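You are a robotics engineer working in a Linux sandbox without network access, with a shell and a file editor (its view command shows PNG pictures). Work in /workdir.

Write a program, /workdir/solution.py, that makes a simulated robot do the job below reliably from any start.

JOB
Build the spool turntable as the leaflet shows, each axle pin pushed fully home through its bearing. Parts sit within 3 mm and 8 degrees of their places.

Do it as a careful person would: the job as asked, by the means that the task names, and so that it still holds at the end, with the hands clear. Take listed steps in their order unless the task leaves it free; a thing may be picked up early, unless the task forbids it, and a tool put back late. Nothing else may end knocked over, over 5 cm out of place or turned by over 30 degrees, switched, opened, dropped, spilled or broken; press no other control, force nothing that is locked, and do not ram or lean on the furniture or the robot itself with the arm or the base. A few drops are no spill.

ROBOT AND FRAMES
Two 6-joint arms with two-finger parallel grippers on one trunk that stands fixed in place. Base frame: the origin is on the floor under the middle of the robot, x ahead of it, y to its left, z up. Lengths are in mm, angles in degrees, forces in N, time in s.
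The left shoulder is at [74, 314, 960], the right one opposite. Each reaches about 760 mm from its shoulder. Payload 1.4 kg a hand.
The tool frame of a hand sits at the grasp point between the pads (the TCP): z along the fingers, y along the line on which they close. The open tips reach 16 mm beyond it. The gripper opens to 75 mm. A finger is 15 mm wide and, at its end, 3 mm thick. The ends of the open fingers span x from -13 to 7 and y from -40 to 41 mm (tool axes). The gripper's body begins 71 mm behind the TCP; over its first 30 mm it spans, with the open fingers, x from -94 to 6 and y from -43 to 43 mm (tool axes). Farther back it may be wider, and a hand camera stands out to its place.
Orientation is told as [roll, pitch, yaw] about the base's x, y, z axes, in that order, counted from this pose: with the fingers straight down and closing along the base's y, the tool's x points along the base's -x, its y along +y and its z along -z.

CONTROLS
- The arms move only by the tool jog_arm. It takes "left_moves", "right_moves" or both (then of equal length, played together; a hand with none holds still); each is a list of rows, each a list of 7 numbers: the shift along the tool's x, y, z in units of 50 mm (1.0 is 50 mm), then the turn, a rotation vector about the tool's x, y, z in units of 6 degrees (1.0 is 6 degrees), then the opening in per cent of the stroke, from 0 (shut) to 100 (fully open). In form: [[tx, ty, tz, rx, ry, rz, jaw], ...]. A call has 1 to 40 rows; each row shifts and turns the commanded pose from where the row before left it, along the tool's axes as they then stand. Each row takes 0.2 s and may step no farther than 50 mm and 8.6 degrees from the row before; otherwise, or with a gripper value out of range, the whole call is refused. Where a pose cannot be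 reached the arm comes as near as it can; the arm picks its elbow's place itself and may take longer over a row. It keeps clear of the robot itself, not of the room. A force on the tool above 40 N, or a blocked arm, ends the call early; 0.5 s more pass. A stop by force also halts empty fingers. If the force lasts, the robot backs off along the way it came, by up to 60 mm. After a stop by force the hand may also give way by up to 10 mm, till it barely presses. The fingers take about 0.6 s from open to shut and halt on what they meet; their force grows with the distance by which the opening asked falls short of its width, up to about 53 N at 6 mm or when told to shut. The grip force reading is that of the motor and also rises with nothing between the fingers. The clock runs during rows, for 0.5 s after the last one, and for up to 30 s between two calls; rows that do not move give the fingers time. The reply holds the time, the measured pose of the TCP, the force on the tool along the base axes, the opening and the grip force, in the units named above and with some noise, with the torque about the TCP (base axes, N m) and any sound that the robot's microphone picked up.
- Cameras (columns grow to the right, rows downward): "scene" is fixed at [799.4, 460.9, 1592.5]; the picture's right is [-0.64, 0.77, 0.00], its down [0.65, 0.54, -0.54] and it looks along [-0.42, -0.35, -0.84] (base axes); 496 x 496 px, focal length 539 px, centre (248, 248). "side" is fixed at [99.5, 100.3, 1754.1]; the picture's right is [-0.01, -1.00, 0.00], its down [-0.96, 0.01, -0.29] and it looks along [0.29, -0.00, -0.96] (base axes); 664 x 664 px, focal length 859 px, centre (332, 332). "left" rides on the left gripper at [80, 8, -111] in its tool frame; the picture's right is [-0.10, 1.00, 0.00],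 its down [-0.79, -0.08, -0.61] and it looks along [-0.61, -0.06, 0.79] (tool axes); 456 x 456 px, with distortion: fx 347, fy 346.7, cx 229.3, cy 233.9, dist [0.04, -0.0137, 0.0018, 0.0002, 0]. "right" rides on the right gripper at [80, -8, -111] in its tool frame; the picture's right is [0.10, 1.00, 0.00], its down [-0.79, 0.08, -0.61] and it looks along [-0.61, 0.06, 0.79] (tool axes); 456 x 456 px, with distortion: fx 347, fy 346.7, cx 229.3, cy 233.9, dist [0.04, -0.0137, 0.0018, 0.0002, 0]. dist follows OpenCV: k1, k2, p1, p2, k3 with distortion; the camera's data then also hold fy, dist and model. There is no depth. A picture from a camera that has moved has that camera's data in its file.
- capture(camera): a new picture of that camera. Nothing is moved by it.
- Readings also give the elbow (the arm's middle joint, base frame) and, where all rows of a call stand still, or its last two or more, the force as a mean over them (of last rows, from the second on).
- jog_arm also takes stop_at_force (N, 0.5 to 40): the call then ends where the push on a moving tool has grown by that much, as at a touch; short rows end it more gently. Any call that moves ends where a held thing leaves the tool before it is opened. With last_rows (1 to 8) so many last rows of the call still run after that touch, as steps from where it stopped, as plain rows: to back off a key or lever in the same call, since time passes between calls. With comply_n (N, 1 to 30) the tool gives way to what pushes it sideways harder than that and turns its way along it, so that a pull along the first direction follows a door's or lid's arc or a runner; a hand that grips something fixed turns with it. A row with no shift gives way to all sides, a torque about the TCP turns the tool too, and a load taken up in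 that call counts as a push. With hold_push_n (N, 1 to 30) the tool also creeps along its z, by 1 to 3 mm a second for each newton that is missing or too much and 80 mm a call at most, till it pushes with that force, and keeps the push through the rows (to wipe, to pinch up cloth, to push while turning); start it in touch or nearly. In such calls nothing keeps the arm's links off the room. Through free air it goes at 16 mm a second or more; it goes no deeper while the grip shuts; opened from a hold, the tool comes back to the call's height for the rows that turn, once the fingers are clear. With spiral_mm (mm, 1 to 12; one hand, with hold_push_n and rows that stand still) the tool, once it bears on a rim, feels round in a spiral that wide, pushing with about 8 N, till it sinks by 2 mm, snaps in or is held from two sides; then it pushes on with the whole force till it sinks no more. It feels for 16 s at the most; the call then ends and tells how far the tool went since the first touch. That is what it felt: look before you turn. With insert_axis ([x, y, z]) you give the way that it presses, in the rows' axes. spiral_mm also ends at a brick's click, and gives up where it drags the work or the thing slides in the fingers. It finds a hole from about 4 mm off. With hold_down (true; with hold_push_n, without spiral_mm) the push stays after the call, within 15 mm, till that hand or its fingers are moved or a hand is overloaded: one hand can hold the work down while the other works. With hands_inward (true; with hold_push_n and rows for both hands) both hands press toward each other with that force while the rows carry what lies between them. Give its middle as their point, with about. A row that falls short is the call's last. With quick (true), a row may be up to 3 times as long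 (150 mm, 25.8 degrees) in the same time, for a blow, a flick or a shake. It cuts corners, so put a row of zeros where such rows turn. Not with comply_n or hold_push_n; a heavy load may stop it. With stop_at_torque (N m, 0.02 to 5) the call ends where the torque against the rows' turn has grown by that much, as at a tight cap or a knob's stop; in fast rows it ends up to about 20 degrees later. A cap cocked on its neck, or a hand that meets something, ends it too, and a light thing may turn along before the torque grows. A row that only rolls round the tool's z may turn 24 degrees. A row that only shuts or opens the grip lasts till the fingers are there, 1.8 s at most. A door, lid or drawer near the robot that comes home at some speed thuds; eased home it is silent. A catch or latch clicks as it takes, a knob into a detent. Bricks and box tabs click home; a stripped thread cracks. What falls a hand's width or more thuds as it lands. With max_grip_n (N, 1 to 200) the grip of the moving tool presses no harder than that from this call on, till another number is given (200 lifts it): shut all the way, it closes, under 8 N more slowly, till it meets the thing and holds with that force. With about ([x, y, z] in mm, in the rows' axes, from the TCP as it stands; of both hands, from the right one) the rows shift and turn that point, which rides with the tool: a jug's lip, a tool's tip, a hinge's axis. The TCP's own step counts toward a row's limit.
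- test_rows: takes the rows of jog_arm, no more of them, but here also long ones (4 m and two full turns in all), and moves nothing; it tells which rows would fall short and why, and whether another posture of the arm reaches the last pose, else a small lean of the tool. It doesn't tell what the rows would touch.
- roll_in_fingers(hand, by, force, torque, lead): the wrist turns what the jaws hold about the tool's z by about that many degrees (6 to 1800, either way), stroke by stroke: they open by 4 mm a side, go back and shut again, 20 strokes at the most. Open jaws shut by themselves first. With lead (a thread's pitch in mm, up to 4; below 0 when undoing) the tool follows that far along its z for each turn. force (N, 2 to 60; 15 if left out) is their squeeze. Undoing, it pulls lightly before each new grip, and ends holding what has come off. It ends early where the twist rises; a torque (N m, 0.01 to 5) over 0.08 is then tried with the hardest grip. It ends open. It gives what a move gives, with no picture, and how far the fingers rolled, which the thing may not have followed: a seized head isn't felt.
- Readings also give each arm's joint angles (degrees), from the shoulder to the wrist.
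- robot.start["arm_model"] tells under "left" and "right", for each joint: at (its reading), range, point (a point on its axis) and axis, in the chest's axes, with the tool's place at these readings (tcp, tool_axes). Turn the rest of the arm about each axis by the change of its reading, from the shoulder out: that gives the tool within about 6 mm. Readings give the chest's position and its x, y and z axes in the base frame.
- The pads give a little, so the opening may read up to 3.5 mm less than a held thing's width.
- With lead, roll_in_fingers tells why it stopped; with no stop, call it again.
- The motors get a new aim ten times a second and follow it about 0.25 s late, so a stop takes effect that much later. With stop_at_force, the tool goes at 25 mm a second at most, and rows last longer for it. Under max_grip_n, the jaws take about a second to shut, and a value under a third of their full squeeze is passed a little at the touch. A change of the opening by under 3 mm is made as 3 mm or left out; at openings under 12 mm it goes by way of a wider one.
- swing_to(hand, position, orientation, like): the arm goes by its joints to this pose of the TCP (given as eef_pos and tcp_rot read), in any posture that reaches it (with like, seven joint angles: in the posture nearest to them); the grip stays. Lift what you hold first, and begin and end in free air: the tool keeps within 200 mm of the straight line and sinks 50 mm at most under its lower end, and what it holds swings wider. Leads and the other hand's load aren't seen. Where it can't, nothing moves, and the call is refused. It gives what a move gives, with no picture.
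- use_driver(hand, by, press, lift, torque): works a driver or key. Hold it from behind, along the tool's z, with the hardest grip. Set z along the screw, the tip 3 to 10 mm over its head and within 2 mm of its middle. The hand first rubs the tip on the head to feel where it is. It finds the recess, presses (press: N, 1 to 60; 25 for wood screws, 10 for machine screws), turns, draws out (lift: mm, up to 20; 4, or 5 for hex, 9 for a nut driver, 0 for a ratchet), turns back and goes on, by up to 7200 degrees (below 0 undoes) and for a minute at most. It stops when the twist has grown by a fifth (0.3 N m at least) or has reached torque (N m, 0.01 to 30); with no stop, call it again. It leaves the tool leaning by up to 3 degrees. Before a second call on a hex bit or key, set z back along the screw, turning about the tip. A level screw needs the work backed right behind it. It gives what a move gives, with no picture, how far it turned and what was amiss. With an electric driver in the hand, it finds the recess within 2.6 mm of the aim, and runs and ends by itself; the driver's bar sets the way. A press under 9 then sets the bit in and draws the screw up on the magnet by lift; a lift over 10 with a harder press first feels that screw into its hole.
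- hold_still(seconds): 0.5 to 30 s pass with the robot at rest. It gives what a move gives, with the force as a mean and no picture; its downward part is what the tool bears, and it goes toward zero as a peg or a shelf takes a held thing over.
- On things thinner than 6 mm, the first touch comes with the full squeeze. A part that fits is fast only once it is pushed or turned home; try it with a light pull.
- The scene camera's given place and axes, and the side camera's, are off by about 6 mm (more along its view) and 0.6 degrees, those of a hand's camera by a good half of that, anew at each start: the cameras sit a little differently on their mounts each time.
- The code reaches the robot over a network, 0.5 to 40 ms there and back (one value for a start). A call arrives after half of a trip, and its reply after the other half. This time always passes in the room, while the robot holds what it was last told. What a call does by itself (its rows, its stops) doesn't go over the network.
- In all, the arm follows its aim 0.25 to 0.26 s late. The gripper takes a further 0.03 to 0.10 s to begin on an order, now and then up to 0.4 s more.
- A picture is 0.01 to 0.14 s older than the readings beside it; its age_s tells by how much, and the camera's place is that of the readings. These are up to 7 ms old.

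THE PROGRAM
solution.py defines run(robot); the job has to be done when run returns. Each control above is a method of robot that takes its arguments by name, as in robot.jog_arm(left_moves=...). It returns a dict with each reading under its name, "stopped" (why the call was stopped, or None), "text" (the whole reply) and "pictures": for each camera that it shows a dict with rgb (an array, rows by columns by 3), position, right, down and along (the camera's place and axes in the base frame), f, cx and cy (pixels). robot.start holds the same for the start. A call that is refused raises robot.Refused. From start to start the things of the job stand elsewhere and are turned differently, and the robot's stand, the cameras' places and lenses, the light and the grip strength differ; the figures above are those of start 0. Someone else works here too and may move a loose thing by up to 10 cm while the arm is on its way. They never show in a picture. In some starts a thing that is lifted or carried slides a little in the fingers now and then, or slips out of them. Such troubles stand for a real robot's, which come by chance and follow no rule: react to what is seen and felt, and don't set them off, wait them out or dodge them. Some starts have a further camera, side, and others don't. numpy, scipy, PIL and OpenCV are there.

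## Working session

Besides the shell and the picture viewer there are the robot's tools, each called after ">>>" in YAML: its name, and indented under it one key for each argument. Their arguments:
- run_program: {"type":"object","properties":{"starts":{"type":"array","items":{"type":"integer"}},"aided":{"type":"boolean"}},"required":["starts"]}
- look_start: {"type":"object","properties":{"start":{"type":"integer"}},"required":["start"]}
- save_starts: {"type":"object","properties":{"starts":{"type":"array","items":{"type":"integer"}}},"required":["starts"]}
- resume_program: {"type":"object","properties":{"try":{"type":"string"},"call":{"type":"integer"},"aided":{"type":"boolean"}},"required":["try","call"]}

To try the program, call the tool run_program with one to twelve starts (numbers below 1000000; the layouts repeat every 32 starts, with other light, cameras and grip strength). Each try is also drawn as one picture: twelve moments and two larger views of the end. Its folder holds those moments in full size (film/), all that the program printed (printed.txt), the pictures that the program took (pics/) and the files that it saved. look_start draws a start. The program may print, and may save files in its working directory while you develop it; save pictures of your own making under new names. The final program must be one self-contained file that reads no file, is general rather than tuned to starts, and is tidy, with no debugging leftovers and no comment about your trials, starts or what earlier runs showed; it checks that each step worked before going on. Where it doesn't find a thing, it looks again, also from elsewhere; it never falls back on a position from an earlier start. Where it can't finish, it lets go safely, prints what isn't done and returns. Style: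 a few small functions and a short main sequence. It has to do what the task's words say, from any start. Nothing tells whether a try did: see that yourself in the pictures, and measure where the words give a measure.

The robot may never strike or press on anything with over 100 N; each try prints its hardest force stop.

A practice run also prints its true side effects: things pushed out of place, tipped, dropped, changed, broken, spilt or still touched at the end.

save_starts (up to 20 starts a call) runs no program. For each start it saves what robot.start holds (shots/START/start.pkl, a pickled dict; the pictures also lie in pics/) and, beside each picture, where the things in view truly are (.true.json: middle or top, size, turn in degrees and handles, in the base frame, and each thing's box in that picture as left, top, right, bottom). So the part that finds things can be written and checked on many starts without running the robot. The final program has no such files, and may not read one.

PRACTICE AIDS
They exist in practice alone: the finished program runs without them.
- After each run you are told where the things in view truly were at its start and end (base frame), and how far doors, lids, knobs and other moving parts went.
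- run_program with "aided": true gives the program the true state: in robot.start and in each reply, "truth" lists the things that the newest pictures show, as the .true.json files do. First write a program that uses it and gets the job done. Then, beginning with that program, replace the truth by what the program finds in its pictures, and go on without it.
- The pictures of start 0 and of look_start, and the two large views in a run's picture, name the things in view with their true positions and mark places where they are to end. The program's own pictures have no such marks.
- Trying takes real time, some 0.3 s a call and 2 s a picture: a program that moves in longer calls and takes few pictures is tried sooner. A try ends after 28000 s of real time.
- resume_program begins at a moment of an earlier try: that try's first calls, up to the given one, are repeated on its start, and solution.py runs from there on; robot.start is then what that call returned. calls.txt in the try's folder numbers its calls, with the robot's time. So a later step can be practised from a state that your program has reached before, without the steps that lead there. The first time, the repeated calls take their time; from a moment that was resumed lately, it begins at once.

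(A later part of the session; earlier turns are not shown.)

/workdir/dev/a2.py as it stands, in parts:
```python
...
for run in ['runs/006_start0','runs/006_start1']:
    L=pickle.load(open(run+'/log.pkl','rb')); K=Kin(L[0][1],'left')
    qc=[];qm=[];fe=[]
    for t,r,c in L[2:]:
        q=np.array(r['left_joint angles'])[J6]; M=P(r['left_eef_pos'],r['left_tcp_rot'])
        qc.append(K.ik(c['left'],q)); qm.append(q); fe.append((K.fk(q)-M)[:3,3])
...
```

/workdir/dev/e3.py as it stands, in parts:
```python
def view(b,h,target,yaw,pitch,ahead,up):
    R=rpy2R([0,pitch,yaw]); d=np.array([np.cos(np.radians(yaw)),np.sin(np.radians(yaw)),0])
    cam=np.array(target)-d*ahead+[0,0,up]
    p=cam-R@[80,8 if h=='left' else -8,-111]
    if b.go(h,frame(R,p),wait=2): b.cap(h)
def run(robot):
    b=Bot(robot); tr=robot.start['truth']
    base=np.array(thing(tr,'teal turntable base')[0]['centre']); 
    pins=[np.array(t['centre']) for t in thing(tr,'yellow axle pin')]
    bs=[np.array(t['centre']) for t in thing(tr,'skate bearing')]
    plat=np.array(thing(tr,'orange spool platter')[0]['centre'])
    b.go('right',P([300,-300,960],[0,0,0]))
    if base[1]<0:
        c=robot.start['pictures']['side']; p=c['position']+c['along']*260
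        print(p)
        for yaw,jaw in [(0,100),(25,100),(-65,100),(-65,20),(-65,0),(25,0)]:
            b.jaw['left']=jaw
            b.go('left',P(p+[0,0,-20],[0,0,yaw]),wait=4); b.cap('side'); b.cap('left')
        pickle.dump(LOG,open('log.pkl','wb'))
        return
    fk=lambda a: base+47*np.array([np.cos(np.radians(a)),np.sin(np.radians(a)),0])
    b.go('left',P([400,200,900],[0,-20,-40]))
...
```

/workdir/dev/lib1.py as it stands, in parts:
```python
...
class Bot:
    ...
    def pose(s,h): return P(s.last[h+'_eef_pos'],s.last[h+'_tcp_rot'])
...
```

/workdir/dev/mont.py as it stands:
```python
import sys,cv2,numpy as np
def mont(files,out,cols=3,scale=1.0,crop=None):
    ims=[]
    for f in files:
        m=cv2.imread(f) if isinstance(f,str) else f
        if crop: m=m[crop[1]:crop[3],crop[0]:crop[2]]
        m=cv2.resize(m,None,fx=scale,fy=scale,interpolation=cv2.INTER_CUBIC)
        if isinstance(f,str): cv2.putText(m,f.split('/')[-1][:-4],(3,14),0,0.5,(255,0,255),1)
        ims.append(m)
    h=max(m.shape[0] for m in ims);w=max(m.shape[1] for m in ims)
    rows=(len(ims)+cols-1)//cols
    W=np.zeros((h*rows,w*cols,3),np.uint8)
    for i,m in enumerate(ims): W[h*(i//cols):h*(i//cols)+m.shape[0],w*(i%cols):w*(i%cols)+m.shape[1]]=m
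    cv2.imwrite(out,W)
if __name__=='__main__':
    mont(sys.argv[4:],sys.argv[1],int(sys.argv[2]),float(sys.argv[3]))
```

View /workdir/pics/m1.png

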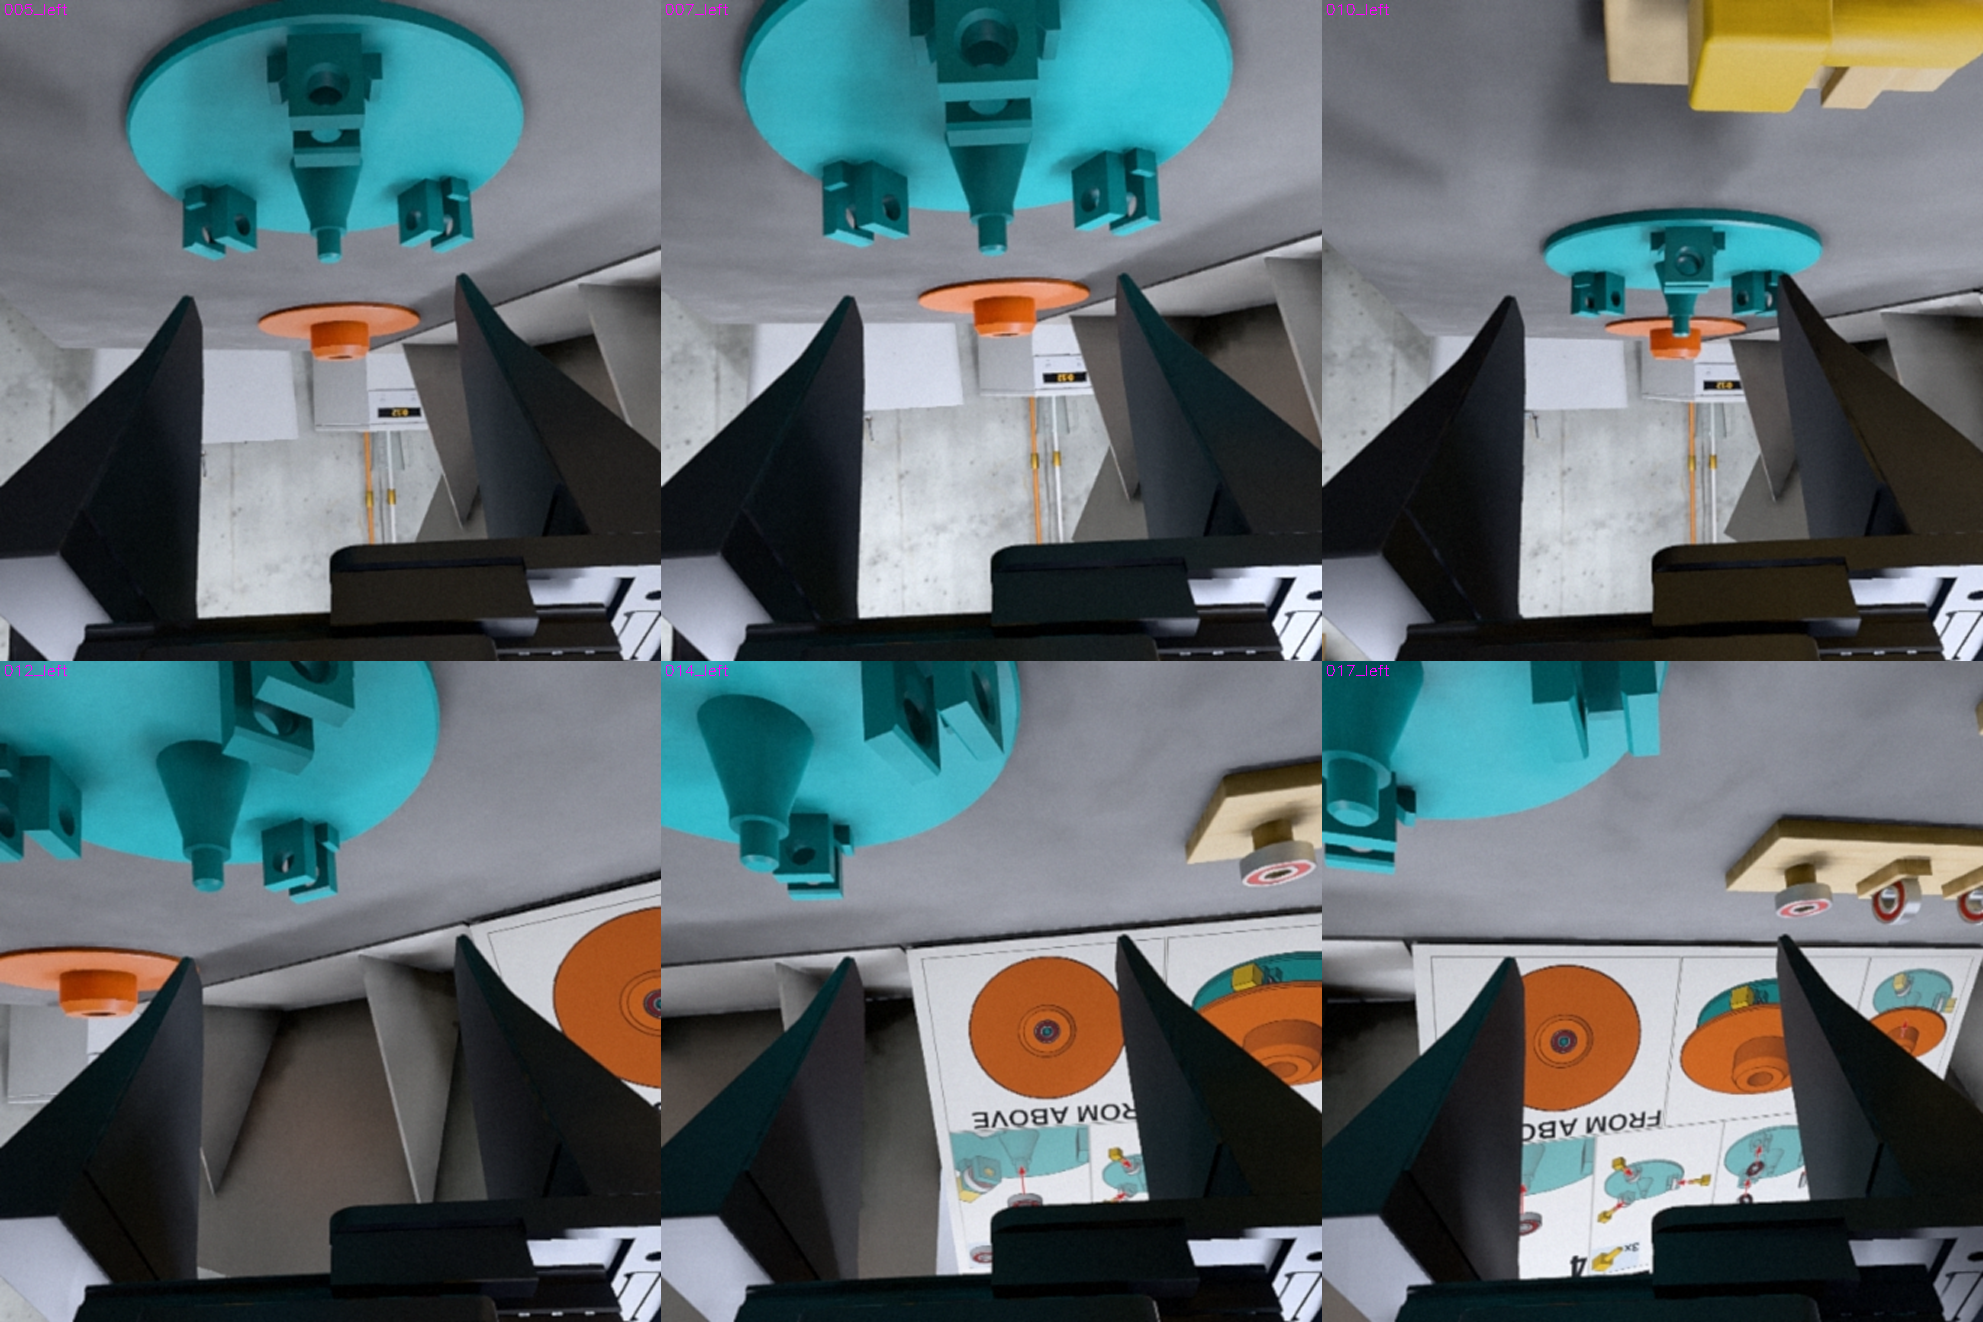

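View /workdir/pics/m2.png

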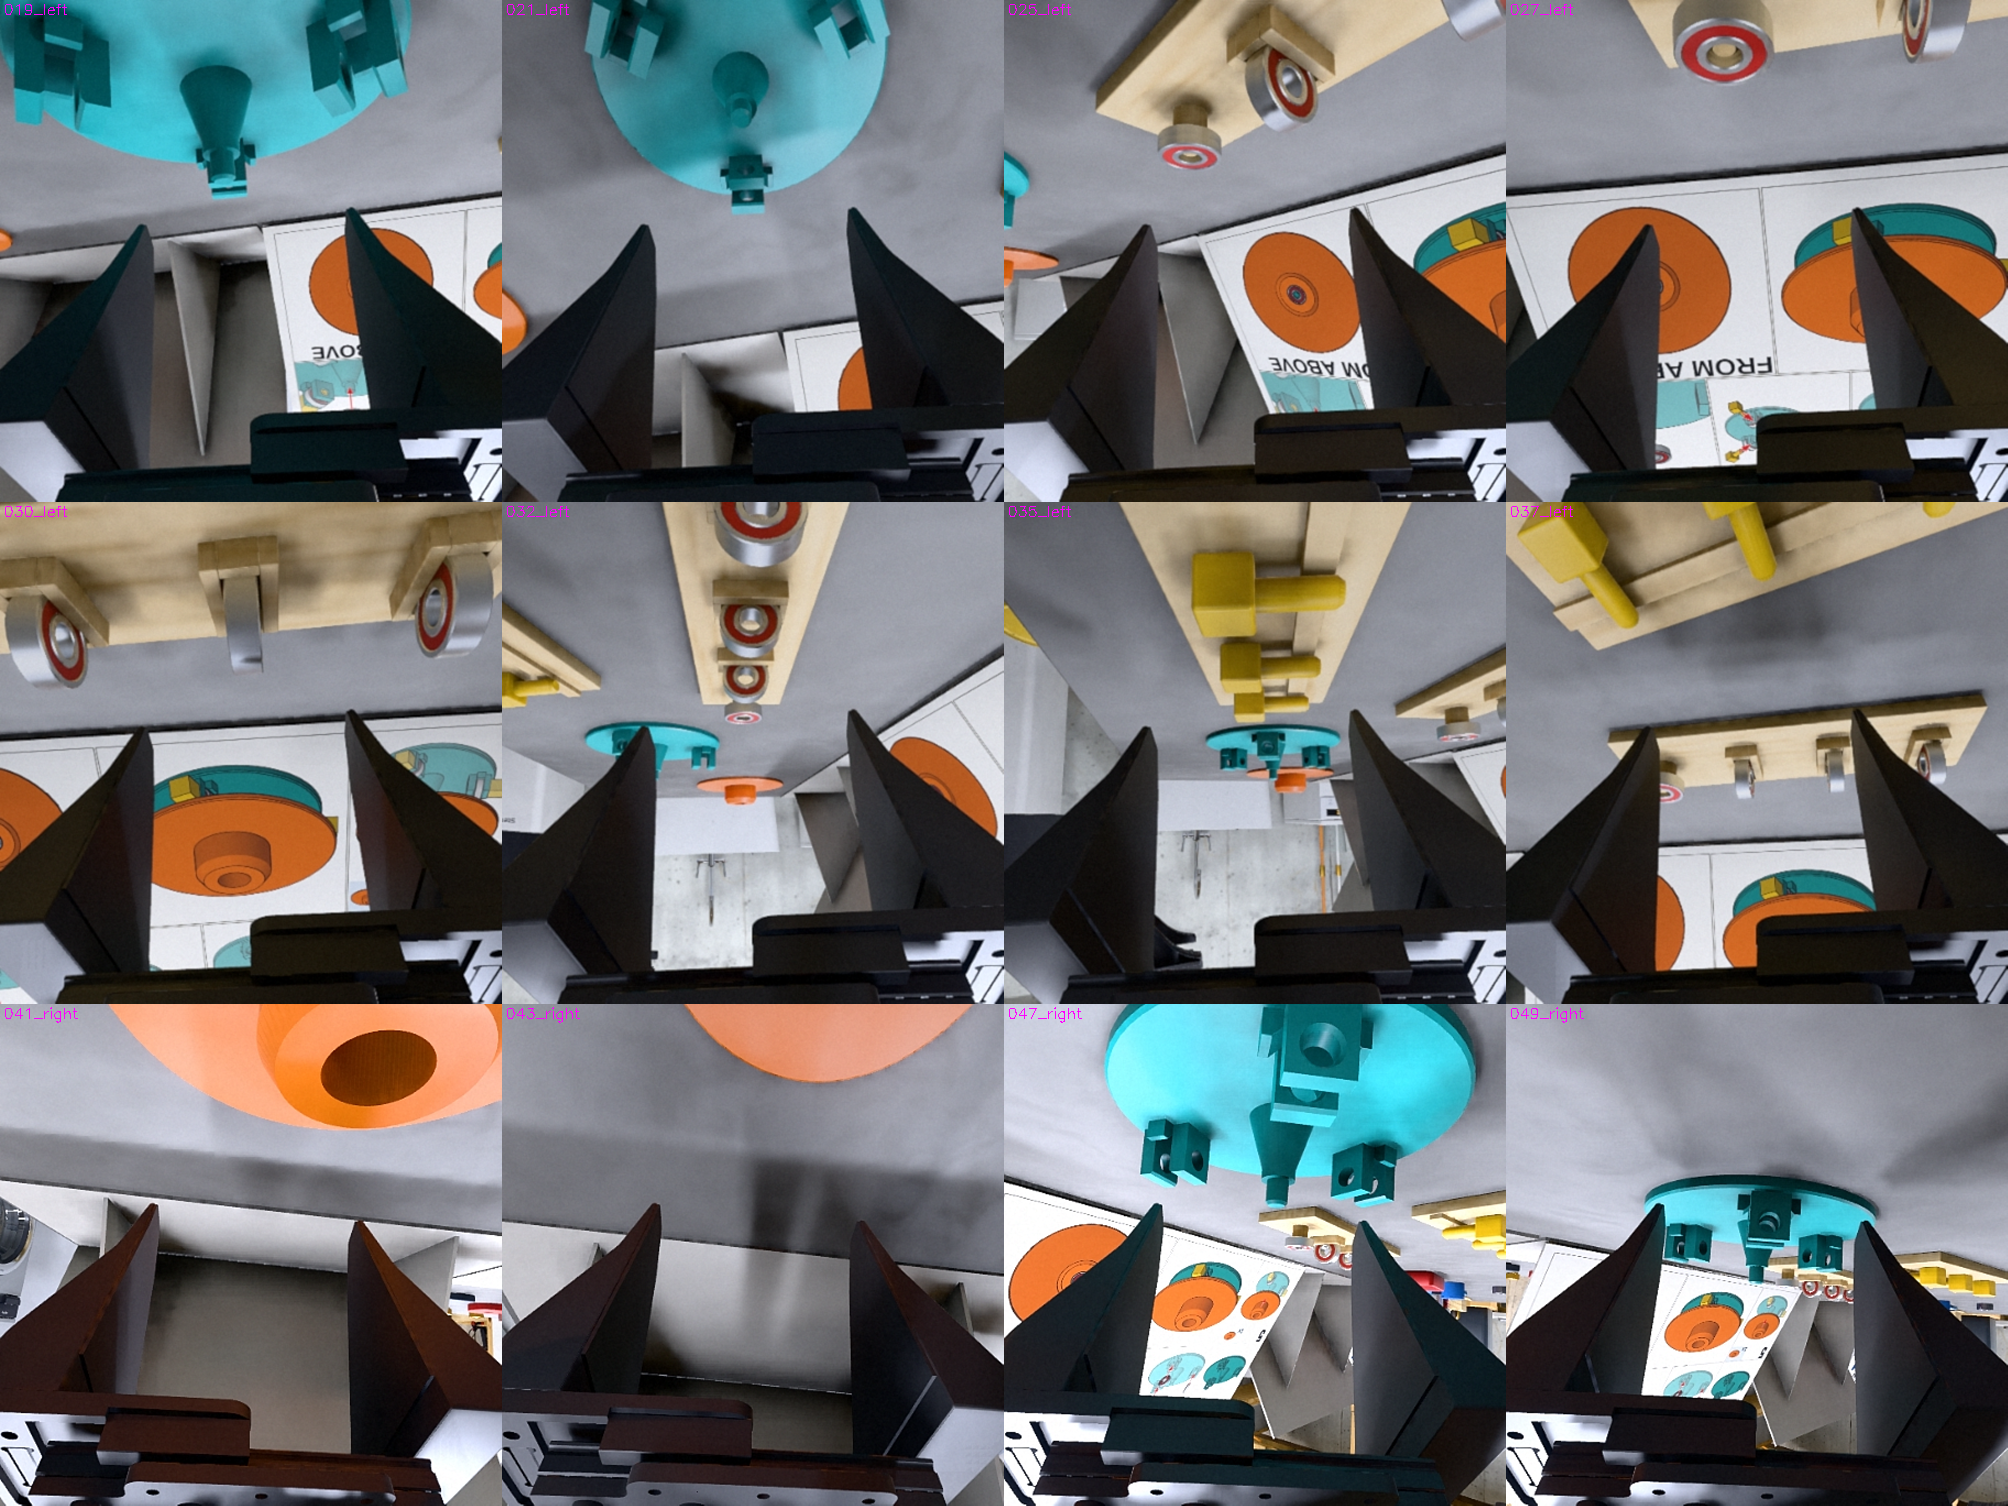

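View /workdir/pics/m3.png

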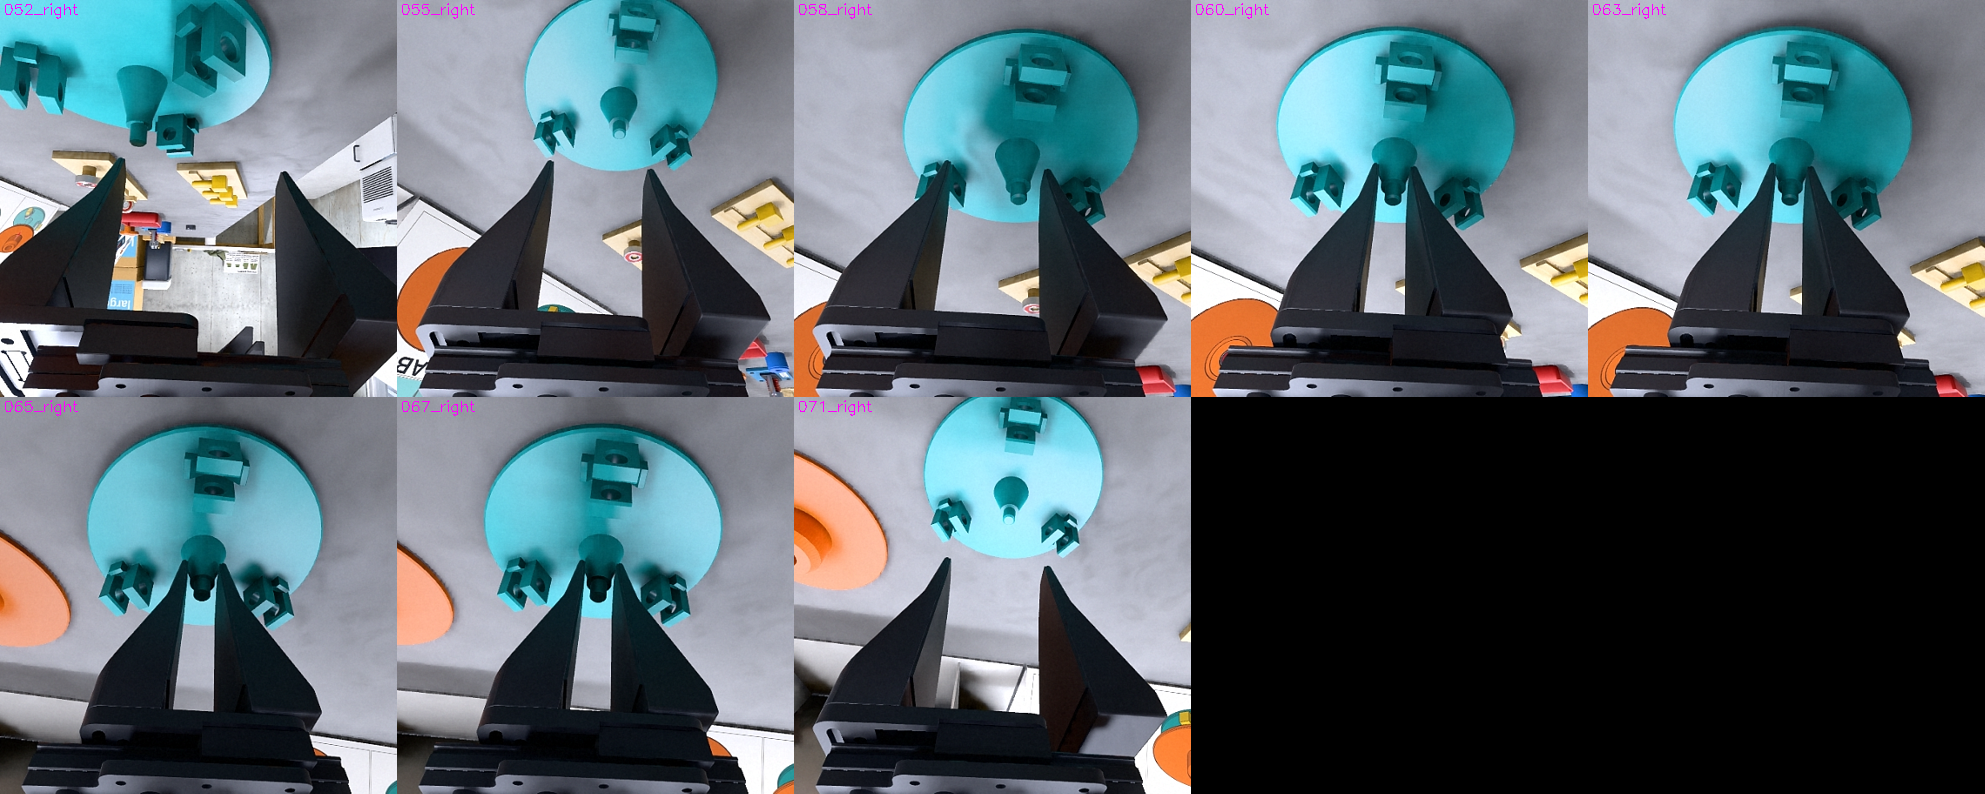

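```bash
cd /workdir; cat > dev/zoom.py <<'E'
import sys,cv2,numpy as np
def zoom(f,x0,y0,x1,y1,s,gamma=0.7):
    m=cv2.imread(f) if isinstance(f,str) else f
    m=(255*(m[y0:y1,x0:x1]/255.)**gamma).astype(np.uint8)
    m=cv2.resize(m,None,fx=s,fy=s,interpolation=cv2.INTER_CUBIC)
    for x in range((x0//10+1)*10,x1,10):
        X=int((x-x0+.5)*s); cv2.line(m,(X,0),(X,6),(0,0,255)); 
        if x%20==0: cv2.putText(m,str(x),(X-12,18),0,0.4,(0,0,255))
    for y in range((y0//10+1)*10,y1,10):
        Y=int((y-y0+.5)*s); cv2.line(m,(0,Y),(6,Y),(0,0,255)); 
        if y%20==0: cv2.putText(m,str(y),(8,Y+4),0,0.4,(0,0,255))
    return m
E
python3 - <<'E'
import sys; sys.path.insert(0,'dev')
from zoom import *; from mont import mont
d='runs/007_start0/pics/'
mont([zoom(d+'007_left.png',160,0,290,180,5),zoom(d+'019_left.png',0,0,130,180,5),zoom(d+'052_right.png',180,0,310,180,5)],'pics/m1.png',3)
E
```

```text
(no output)
```

View /workdir/pics/m1.png

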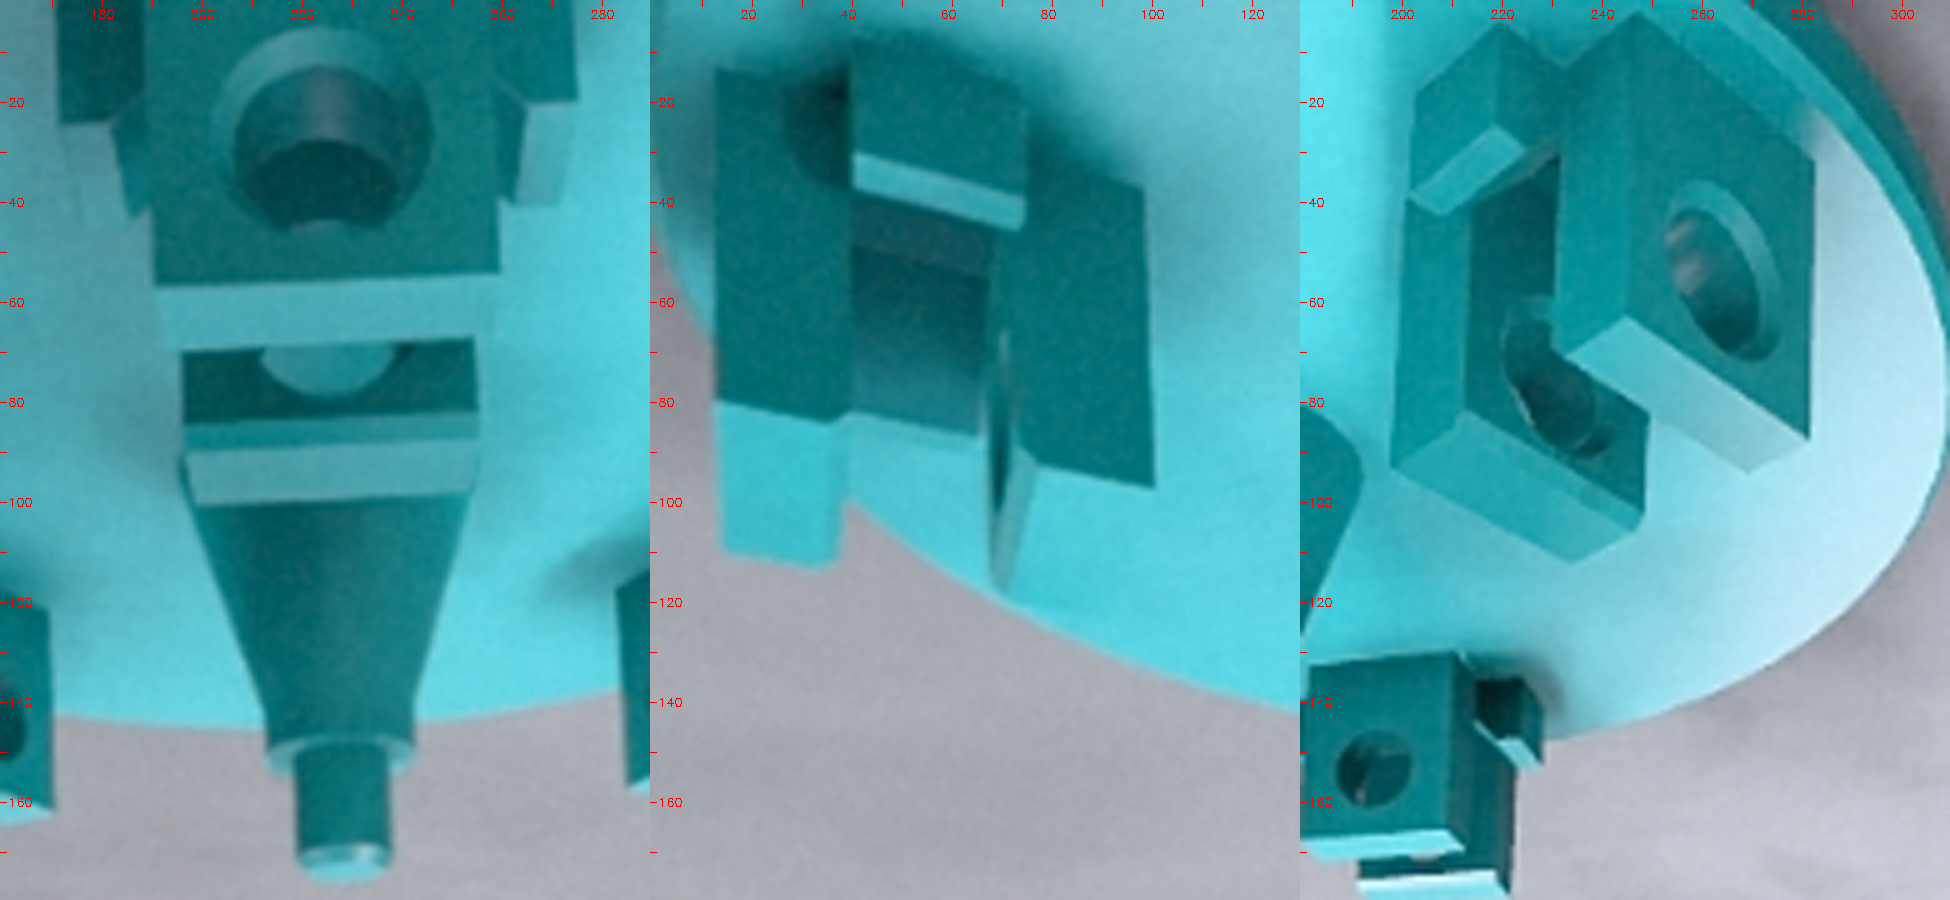

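```bash
cd /workdir
ls runs/007_start1/pics; python3 dev/mont.py pics/m1.png 3 1.0 $(ls runs/007_start1/pics/*side.png | tail -n 6| head -5)  shots/1/pics/000_side.png
```

```text
000_left.json
000_left.png
000_right.json
000_right.png
000_scene.json
000_scene.png
000_side.json
000_side.png
002_side.json
002_side.png
003_left.json
003_left.png
004_side.json
004_side.png
005_left.json
005_left.png
007_side.json
007_side.png
008_left.json
008_left.png
011_side.json
011_side.png
012_left.json
012_left.png
014_side.json
014_side.png
015_left.json
015_left.png
016_side.json
016_side.png
017_left.json
017_left.png
```

View /workdir/pics/m1.png

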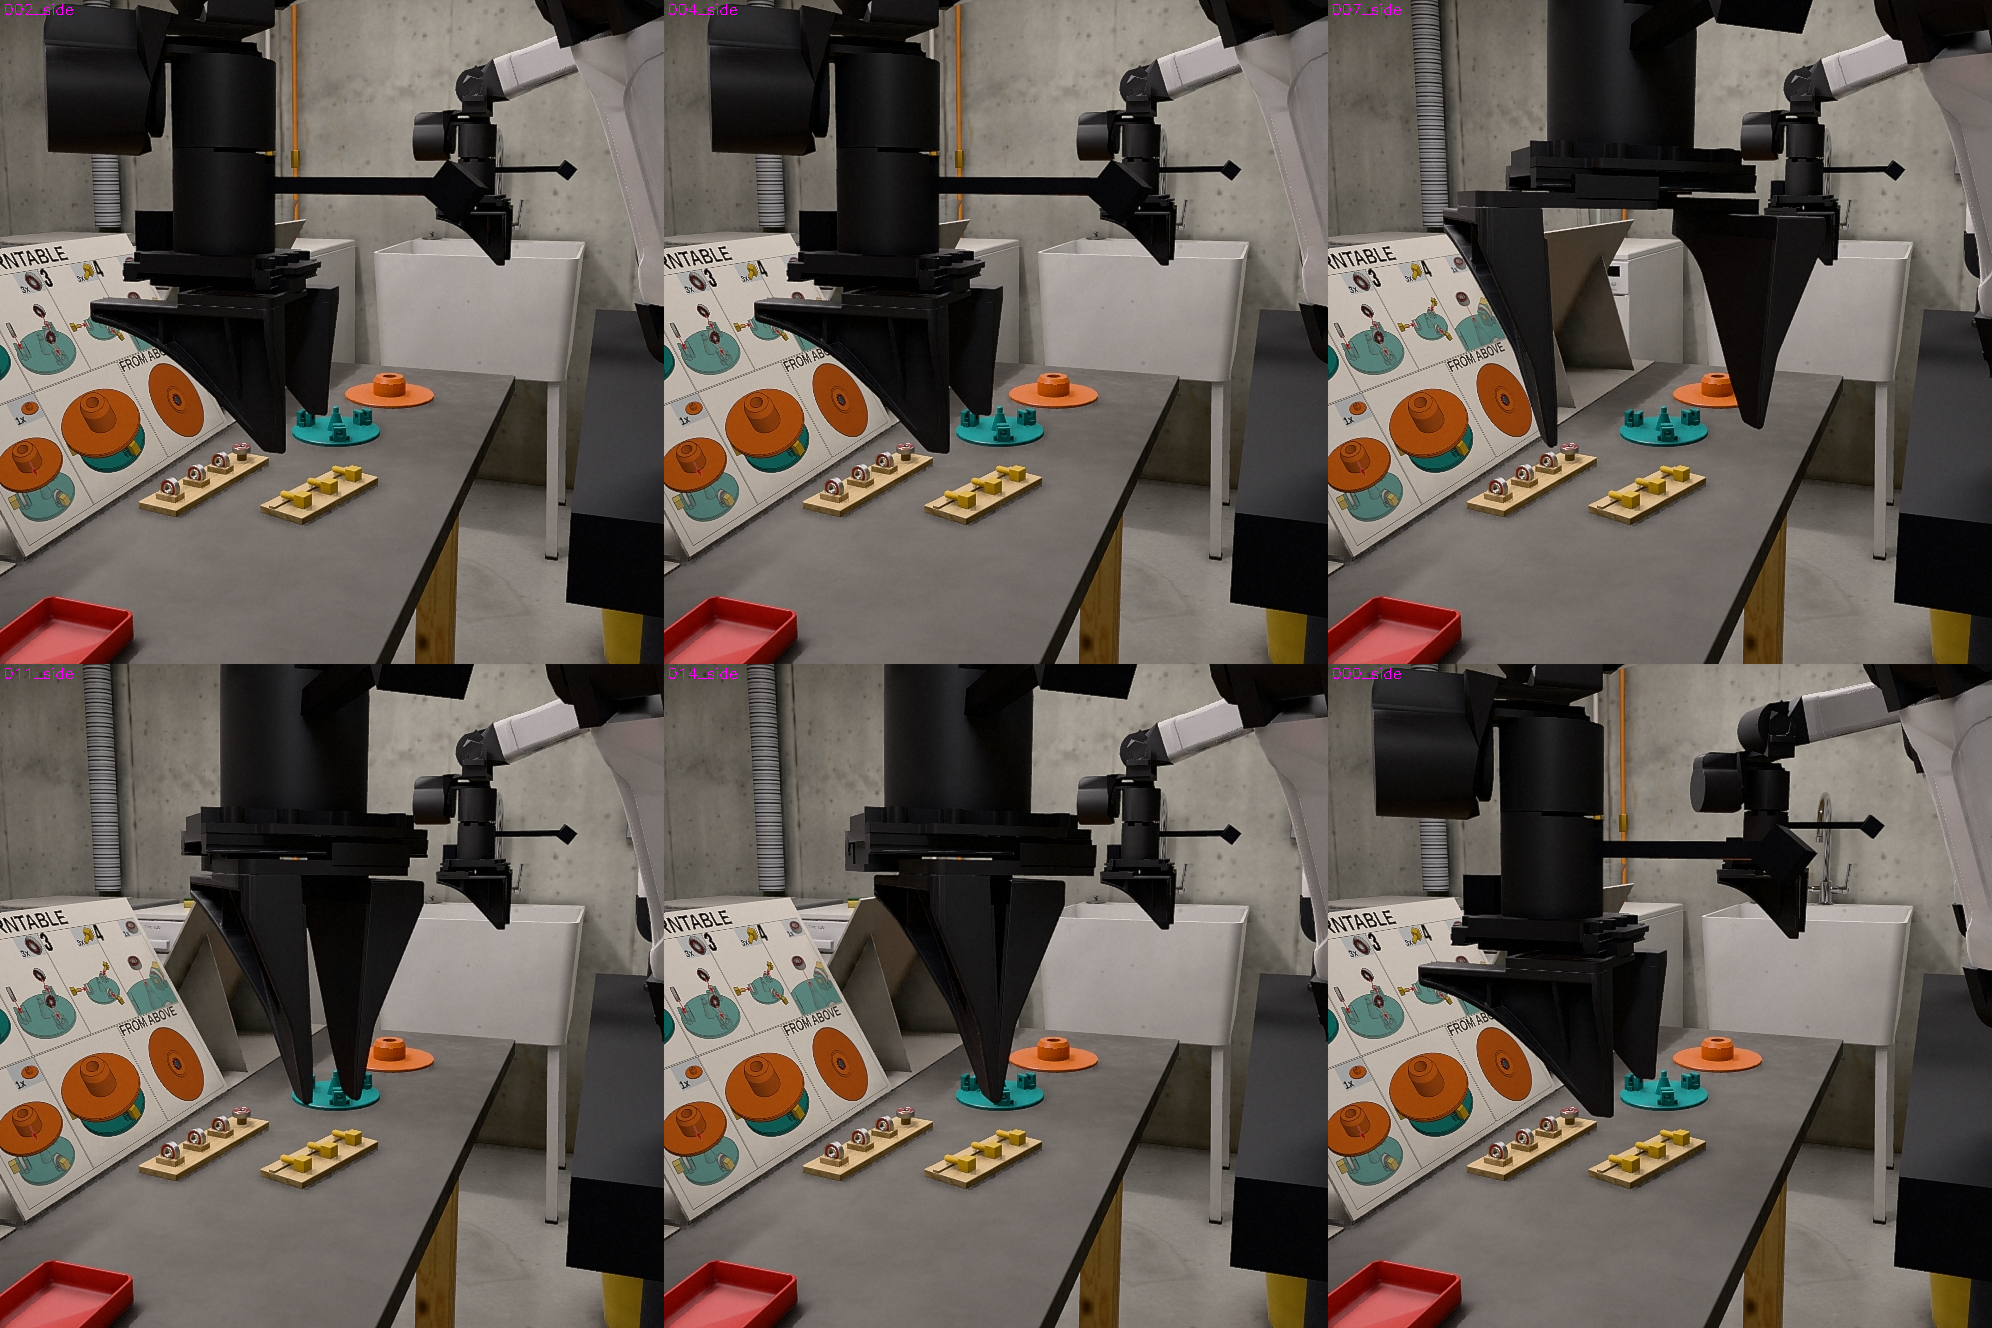

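```bash
cd /workdir
cat > dev/vis.py <<'E'
import numpy as np, cv2, pickle
from scipy.spatial import ConvexHull
from scipy.spatial.transform import Rotation as Rot
from numpy.linalg import inv, norm
np.set_printoptions(suppress=True,linewidth=200,precision=2)
def frame(R,p):
    T=np.eye(4); T[:3,:3]=R; T[:3,3]=p; return T
def twist(x): return frame(Rot.from_rotvec(x[3:],degrees=True).as_matrix(),x[:3])
def untwist(T): return np.r_[T[:3,3],Rot.from_matrix(T[:3,:3]).as_rotvec(degrees=True)]
def at(x=0,y=0,z=0,yaw=0): return twist([x,y,z,0,0,yaw])
def apply(T,p): return np.asarray(p)@T[:3,:3].T+T[:3,3]
def box(x,y,z): return np.array([[a,b,c] for a in x for b in y for c in z],float)
def lathe(profile,n=48):
    a=np.arange(n)*2*np.pi/n
    return np.vstack([np.c_[r*np.cos(a),r*np.sin(a),np.full(n,z)] for r,z in profile])
class View:
    def __init__(s,pic):
        s.rgb=pic['rgb']; s.pose=frame(Rot.from_matrix(np.c_[pic['right'],pic['down'],pic['along']]).as_matrix(),pic['position'])
        s.K=np.array([[pic['f'],0,pic['cx']],[0,pic.get('fy',pic['f']),pic['cy']],[0,0,1]]); s.dist=np.array(pic.get('dist',np.zeros(5)),float)
        s.img=cv2.GaussianBlur(s.rgb.astype(np.float32),(0,0),0.6)
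        s.free=np.ones(s.rgb.shape[:2],np.float32)
    def project(s,p):
        k1,k2,p1,p2,k3=s.dist
        x,y=(p[:,:2]/np.maximum(p[:,2:],1)).T; r2=x*x+y*y; c=np.minimum(r2,1.5); g=1+c*(k1+c*(k2+c*k3))
        return np.c_[x*g+2*p1*x*y+p2*(c+2*x*x),x*0+y*g+p1*(c+2*y*y)+2*p2*x*y]*s.K.diagonal()[:2]+s.K[:2,2]
    def rays(s,px):
        u=cv2.undistortPoints(np.array(px,float).reshape(-1,1,2),s.K,s.dist)[:,0]
        return np.c_[u,np.ones(len(u))]
    def on_plane(s,px,z,T=None):
        T=s.pose if T is None else T
        d=s.rays(px)@T[:3,:3].T
        return T[:3,3]+d*((z-T[2,3])/d[:,2])[:,None]
def sample(img,px):
    px=px.astype(np.float32); return cv2.remap(img,px[...,0],px[...,1],cv2.INTER_LINEAR)
class Shape:
    def __init__(s,hulls,rings=(),gap=1.0):
        s.planes=[];rows=[];off=0
        for V in hulls:
            H=ConvexHull(V); E=H.equations
            s.planes.append(np.unique(E.round(5),axis=0))
            for f,(tri,nb) in enumerate(zip(H.simplices,H.neighbors)):
                for k,g in enumerate(nb):
                    if g>f and E[f,:3]@E[g,:3]<0.99995:
                        a,b=np.delete(tri,k); n=max(1,round(norm(V[a]-V[b])/gap))
                        rows+=[[a+off,b+off,(i+.5)/n,*E[f,:3],*E[g,:3]] for i in range(n)]
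            off+=len(V)
        for V,nrm in rings:
            rows+=[[off+i,off+(i+1)%len(V),.5,*nrm,*(np.array(nrm)*.5)] for i in range(len(V))]; off+=len(V)
        r=np.array(rows); s.a,s.b,s.t=r[:,0].astype(int),r[:,1].astype(int),r[:,2:3]; s.n1,s.n2=r[:,3:6],r[:,6:9]
        s.sharp=(s.n1*s.n2).sum(1)<0.9
        s.set(hulls,rings)
    def set(s,hulls,rings):
        V=np.vstack(list(hulls)+[v for v,_ in rings]); d=V[s.b]-V[s.a]
        s.pts=V[s.a]+d*s.t; s.tan=d/norm(d,axis=1,keepdims=True)
    def spans(s,eye,d,shrink):
        out=[]
        for E in s.planes:
            den=d@E[:,:3].T; t=-(E[:,:3]@eye+E[:,3]+shrink)/np.where(abs(den)<1e-9,1e-9,den)
            t0=np.where(den<0,t,0).max(1); t1=np.where(den>=0,t,np.inf).min(1)
            out.append(np.where(t0<t1,t0,np.inf))
        return np.min(out,0)
    def visible(s,eye,outline=False):
        d=s.pts-eye; f1=(s.n1*d).sum(1)<0; f2=(s.n2*d).sum(1)<0
        i=np.flatnonzero((f1!=f2) if outline else (f1!=f2)|(f1&s.sharp))
        t=s.spans(eye,d[i],0.05)
        return i[t>(1e3 if outline else 1)]
def match(view,shape,T,reach,img,outline,idx=None):
    i=shape.visible(inv(T)[:3,3],outline) if idx is None else idx
    p=apply(T,shape.pts[i]); px=view.project(p); tn=view.project(p+0.1*shape.tan[i]@T[:3,:3].T)-px
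    tn/=norm(tn,axis=1,keepdims=True)+1e-9; n=tn[:,::-1]*[1,-1]
    ok=(sample(view.free,px[None])[0]>0.99)&(p[:,2]>20) if len(i) else np.zeros(0,bool)
    i,px,n=i[ok],px[ok],n[ok]
    if len(i)<3: return i,px,n,np.zeros(len(i))
    s=np.arange(-reach-1.5,reach+1.6,0.5); line=px[:,None]+n[:,None]*s[:,None]
    prof=sample(img,line).reshape(len(i),len(s),-1); good=sample(view.free,line)>0.99
    g=norm(prof[:,2:]-prof[:,:-2],axis=2)*(good[:,2:]&good[:,:-2]); s=s[2:-2]
    a,b,c=g[:,:-2],g[:,1:-1],g[:,2:]
    sc=b*((b>=a)&(b>c)&(a>0)&(c>0))*np.exp(-(s/reach)**2*1.5)
    k=sc.argmax(1); r=np.arange(len(k)); a,b,c=a[r,k],b[r,k],c[r,k]
    off=s[k]+0.25*(a-c)/np.minimum(a-2*b+c,-1e-6)
    w=np.where(sc[r,k]>0,np.clip((b-3)/15,0,1),0)
    return i,px+n*np.where(w>0,off,0)[:,None],n,w
def jac(view,T,pts,n):
    p=apply(T,pts); f=view.K[0,0]/p[:,2]
    g=np.c_[n*f[:,None],-(n*p[:,:2]).sum(1)*f/p[:,2]]@T[:3,:3]
    return np.c_[g,np.cross(pts,g)*np.pi/180]
def fit(view,shape,T,reaches=(6,4,3,2,1.5),sigma=(30,30,30,10,10,10),img=None,outline=False,T0=None):
    T0=T if T0 is None else T0; W=np.diag(1/np.array(sigma,float)**2)
    for reach in reaches:
        i,q,n,w=match(view,shape,T,reach,view.img if img is None else img,outline)
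        if len(i)<3: return T,0,0
        for it in range(4):
            r=((q-view.project(apply(T,shape.pts[i])))*n).sum(1)
            u=w/(1+(r/(0.3*reach))**2)*(0.3/max(1,reach/2)**2); J=jac(view,T,shape.pts[i],n)
            T=T@twist(np.linalg.solve(J.T@(J*u[:,None])+W,J.T@(u*r)-W@untwist(inv(T0)@T)))
    return T,float(np.mean(w*(abs(r)<0.8))),len(i)
def overlay(view,items,scale=3,crop=None,outline=False,gamma=0.75):
    m=(255*(view.rgb[...,::-1]/255.)**gamma).astype(np.uint8); x0=y0=0
    if crop is not None: x0,y0,x1,y1=[int(max(0,c)) for c in crop]; m=m[y0:y1,x0:x1]
    m=cv2.resize(m,None,fx=scale,fy=scale,interpolation=cv2.INTER_CUBIC)
    for shape,T in items:
        i=shape.visible(inv(T)[:3,3],outline)
        for u in (view.project(apply(T,shape.pts[i]))-[x0,y0]+.5)*scale-.5:
            if abs(u).max()<5000: cv2.circle(m,(int(u[0]*16),int(u[1]*16)),12,(255,0,255),-1,cv2.LINE_AA,4)
    return m
def chroma(view):
    v=cv2.GaussianBlur(view.img,(0,0),0.8); return v/(v.sum(2,keepdims=True)+20)
def pics(run):
    out=[]
    for e in pickle.load(open(run+'/log.pkl','rb')):
        if 'left_eef_pos' in e[1]: last=e[1]
        if e[0]=='cap':
            for c,p in e[1]['pictures'].items(): out.append((c,p,e[1].get('truth'),last))
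    return out
E
cat > dev/cal_base.py <<'E'
import sys; sys.path.insert(0,'dev')
from vis import *; from mont import mont
from scipy.optimize import least_squares
PB=dict(R=60,th=5,dc=1,dcz=1,cr=11,cr2=5.75,cz=29,pr=3.8,pz=37,pc=0.7,r0=37.5,r1=43,r2=51,r3=56.5,hw=9,top=26,ch=1,chz=1,hz=18.5,hr=4.2,hc=5.4,hr2=4.2,hc2=5.4,cw=13,cw2=11.3,ct=14)
X=np.array([[0,0,1],[1,0,0],[0,1,0.]])
def base_parts(p):
    class o: pass
    o.__dict__; [setattr(o,k,v) for k,v in p.items()]
    H=[lathe([(o.R,0),(o.R,o.th-o.dcz),(o.R-o.dc,o.th)],96),lathe([(o.cr,o.th),(o.cr2,o.cz)],32),lathe([(o.pr,o.cz),(o.pr,o.pz-o.pc),(o.pr-o.pc,o.pz)],24)]; Rg=[]
    for a in (0,120,240):
        T=at(yaw=a); y=(-o.hw,o.hw)
        prism=lambda pr,y: apply(T,[[r,b,z] for r,z in pr for b in y])
        H.append(prism([(o.r0,o.th),(o.r0,o.top),(o.r1-o.ch,o.top),(o.r1,o.top-o.chz),(o.r1,o.th)],y))
        H.append(prism([(o.r3,o.th),(o.r3,o.top),(o.r2+o.ch,o.top),(o.r2,o.top-o.chz),(o.r2,o.th)],y))
        for sg in (-1,1): H.append(apply(T,box((o.r1,o.r2),(sg*o.cw2,sg*o.cw),(o.th,o.ct))))
        for r,x,sg in [(o.hc,o.r3+.01,1),(o.hr,o.r0-.01,-1),(o.hc2,o.r1+.01,1),(o.hr2,o.r2-.01,-1)]:
            Rg.append((apply(T,lathe([(r,x)],24)@X.T+[0,0,o.hz]),T[:3,0]*sg))
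    return H,Rg
def teal(v):
    c=chroma(v); return np.clip(((c[...,1]+c[...,2])/2-c[...,0]-0.06)*10,0,1).astype(np.float32)*100
def dark(v): v.free=cv2.erode((v.img.max(2)>48).astype(np.float32),np.ones((5,5)),borderValue=0)
if __name__=='__main__':
    S=Shape(*base_parts(PB)); D=[];ims=[]
    for run in ['runs/005_start0','runs/007_start0']:
        for k,(c,p,tr,last) in enumerate(pics(run)):
            if (run[7]=='5' and k not in (8,9,10,11)) or (run[7]=='7' and k not in (0,1,2,3,6,7,16,17,18,19,20)): continue
            v=View(p); dark(v); T=inv(v.pose)@at(433,41,730,-8)
            T,q,n=fit(v,S,T,(40,30,20,12,8,5,3),(10,10,10,3,3,5),teal(v),True)
            T,q,n=fit(v,S,T,(5,4,3,2,2))
            print(run,k,c,untwist(v.pose@T),round(q,2),n); D.append([v,T]); ims.append(overlay(v,[(S,T)],1.1,(0,0,456,310)))
    mont(ims,'pics/m1.png',4); pickle.dump(D,open('dev/base_views.pkl','wb'))
E
python3 dev/cal_base.py
```

```text
runs/005_start0 8 left [430.85  32.86 735.98  -0.3   -1.58 -10.36] 0.44 1987
runs/005_start0 9 left [432.7   32.87 734.51  -0.78  -1.47 -11.14] 0.42 1808
runs/005_start0 10 left [435.04  31.72 735.87  -0.88  -1.69 -10.84] 0.46 1798
runs/005_start0 11 left [434.75  31.75 736.24  -0.98  -1.68 -10.69] 0.46 2051
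runs/007_start0 0 left [432.77  33.49 739.16  -0.37  -2.44 -10.03] 0.48 1619
runs/007_start0 1 left [432.3   33.47 739.44  -0.51  -2.35  -9.45] 0.42 1411
runs/007_start0 2 left [434.54  37.28 739.06   0.58  -2.55  -9.45] 0.51 1479
runs/007_start0 3 left [433.06  31.6  737.8   -0.26  -3.22 -12.1 ] 0.35 1019
runs/007_start0 6 left [431.69  29.01 740.13  -0.83  -1.58 -10.06] 0.33 1351
runs/007_start0 7 left [435.67  31.41 734.79  -0.76  -1.54 -11.68] 0.35 1422
runs/007_start0 16 right [426.49  55.93 744.64   3.28  -1.97 -10.62] 0.46 1452
runs/007_start0 17 right [427.7   54.6  747.98   2.22  -2.01 -10.75] 0.51 1279
runs/007_start0 18 right [431.73  45.29 747.18   1.32  -1.45  -8.43] 0.31 1278
runs/007_start0 19 right [429.79  60.17 736.14   3.47  -1.54 -10.11] 0.48 2006
runs/007_start0 20 right [428.79  57.12 736.14   3.5   -1.57  -8.42] 0.52 1594
```

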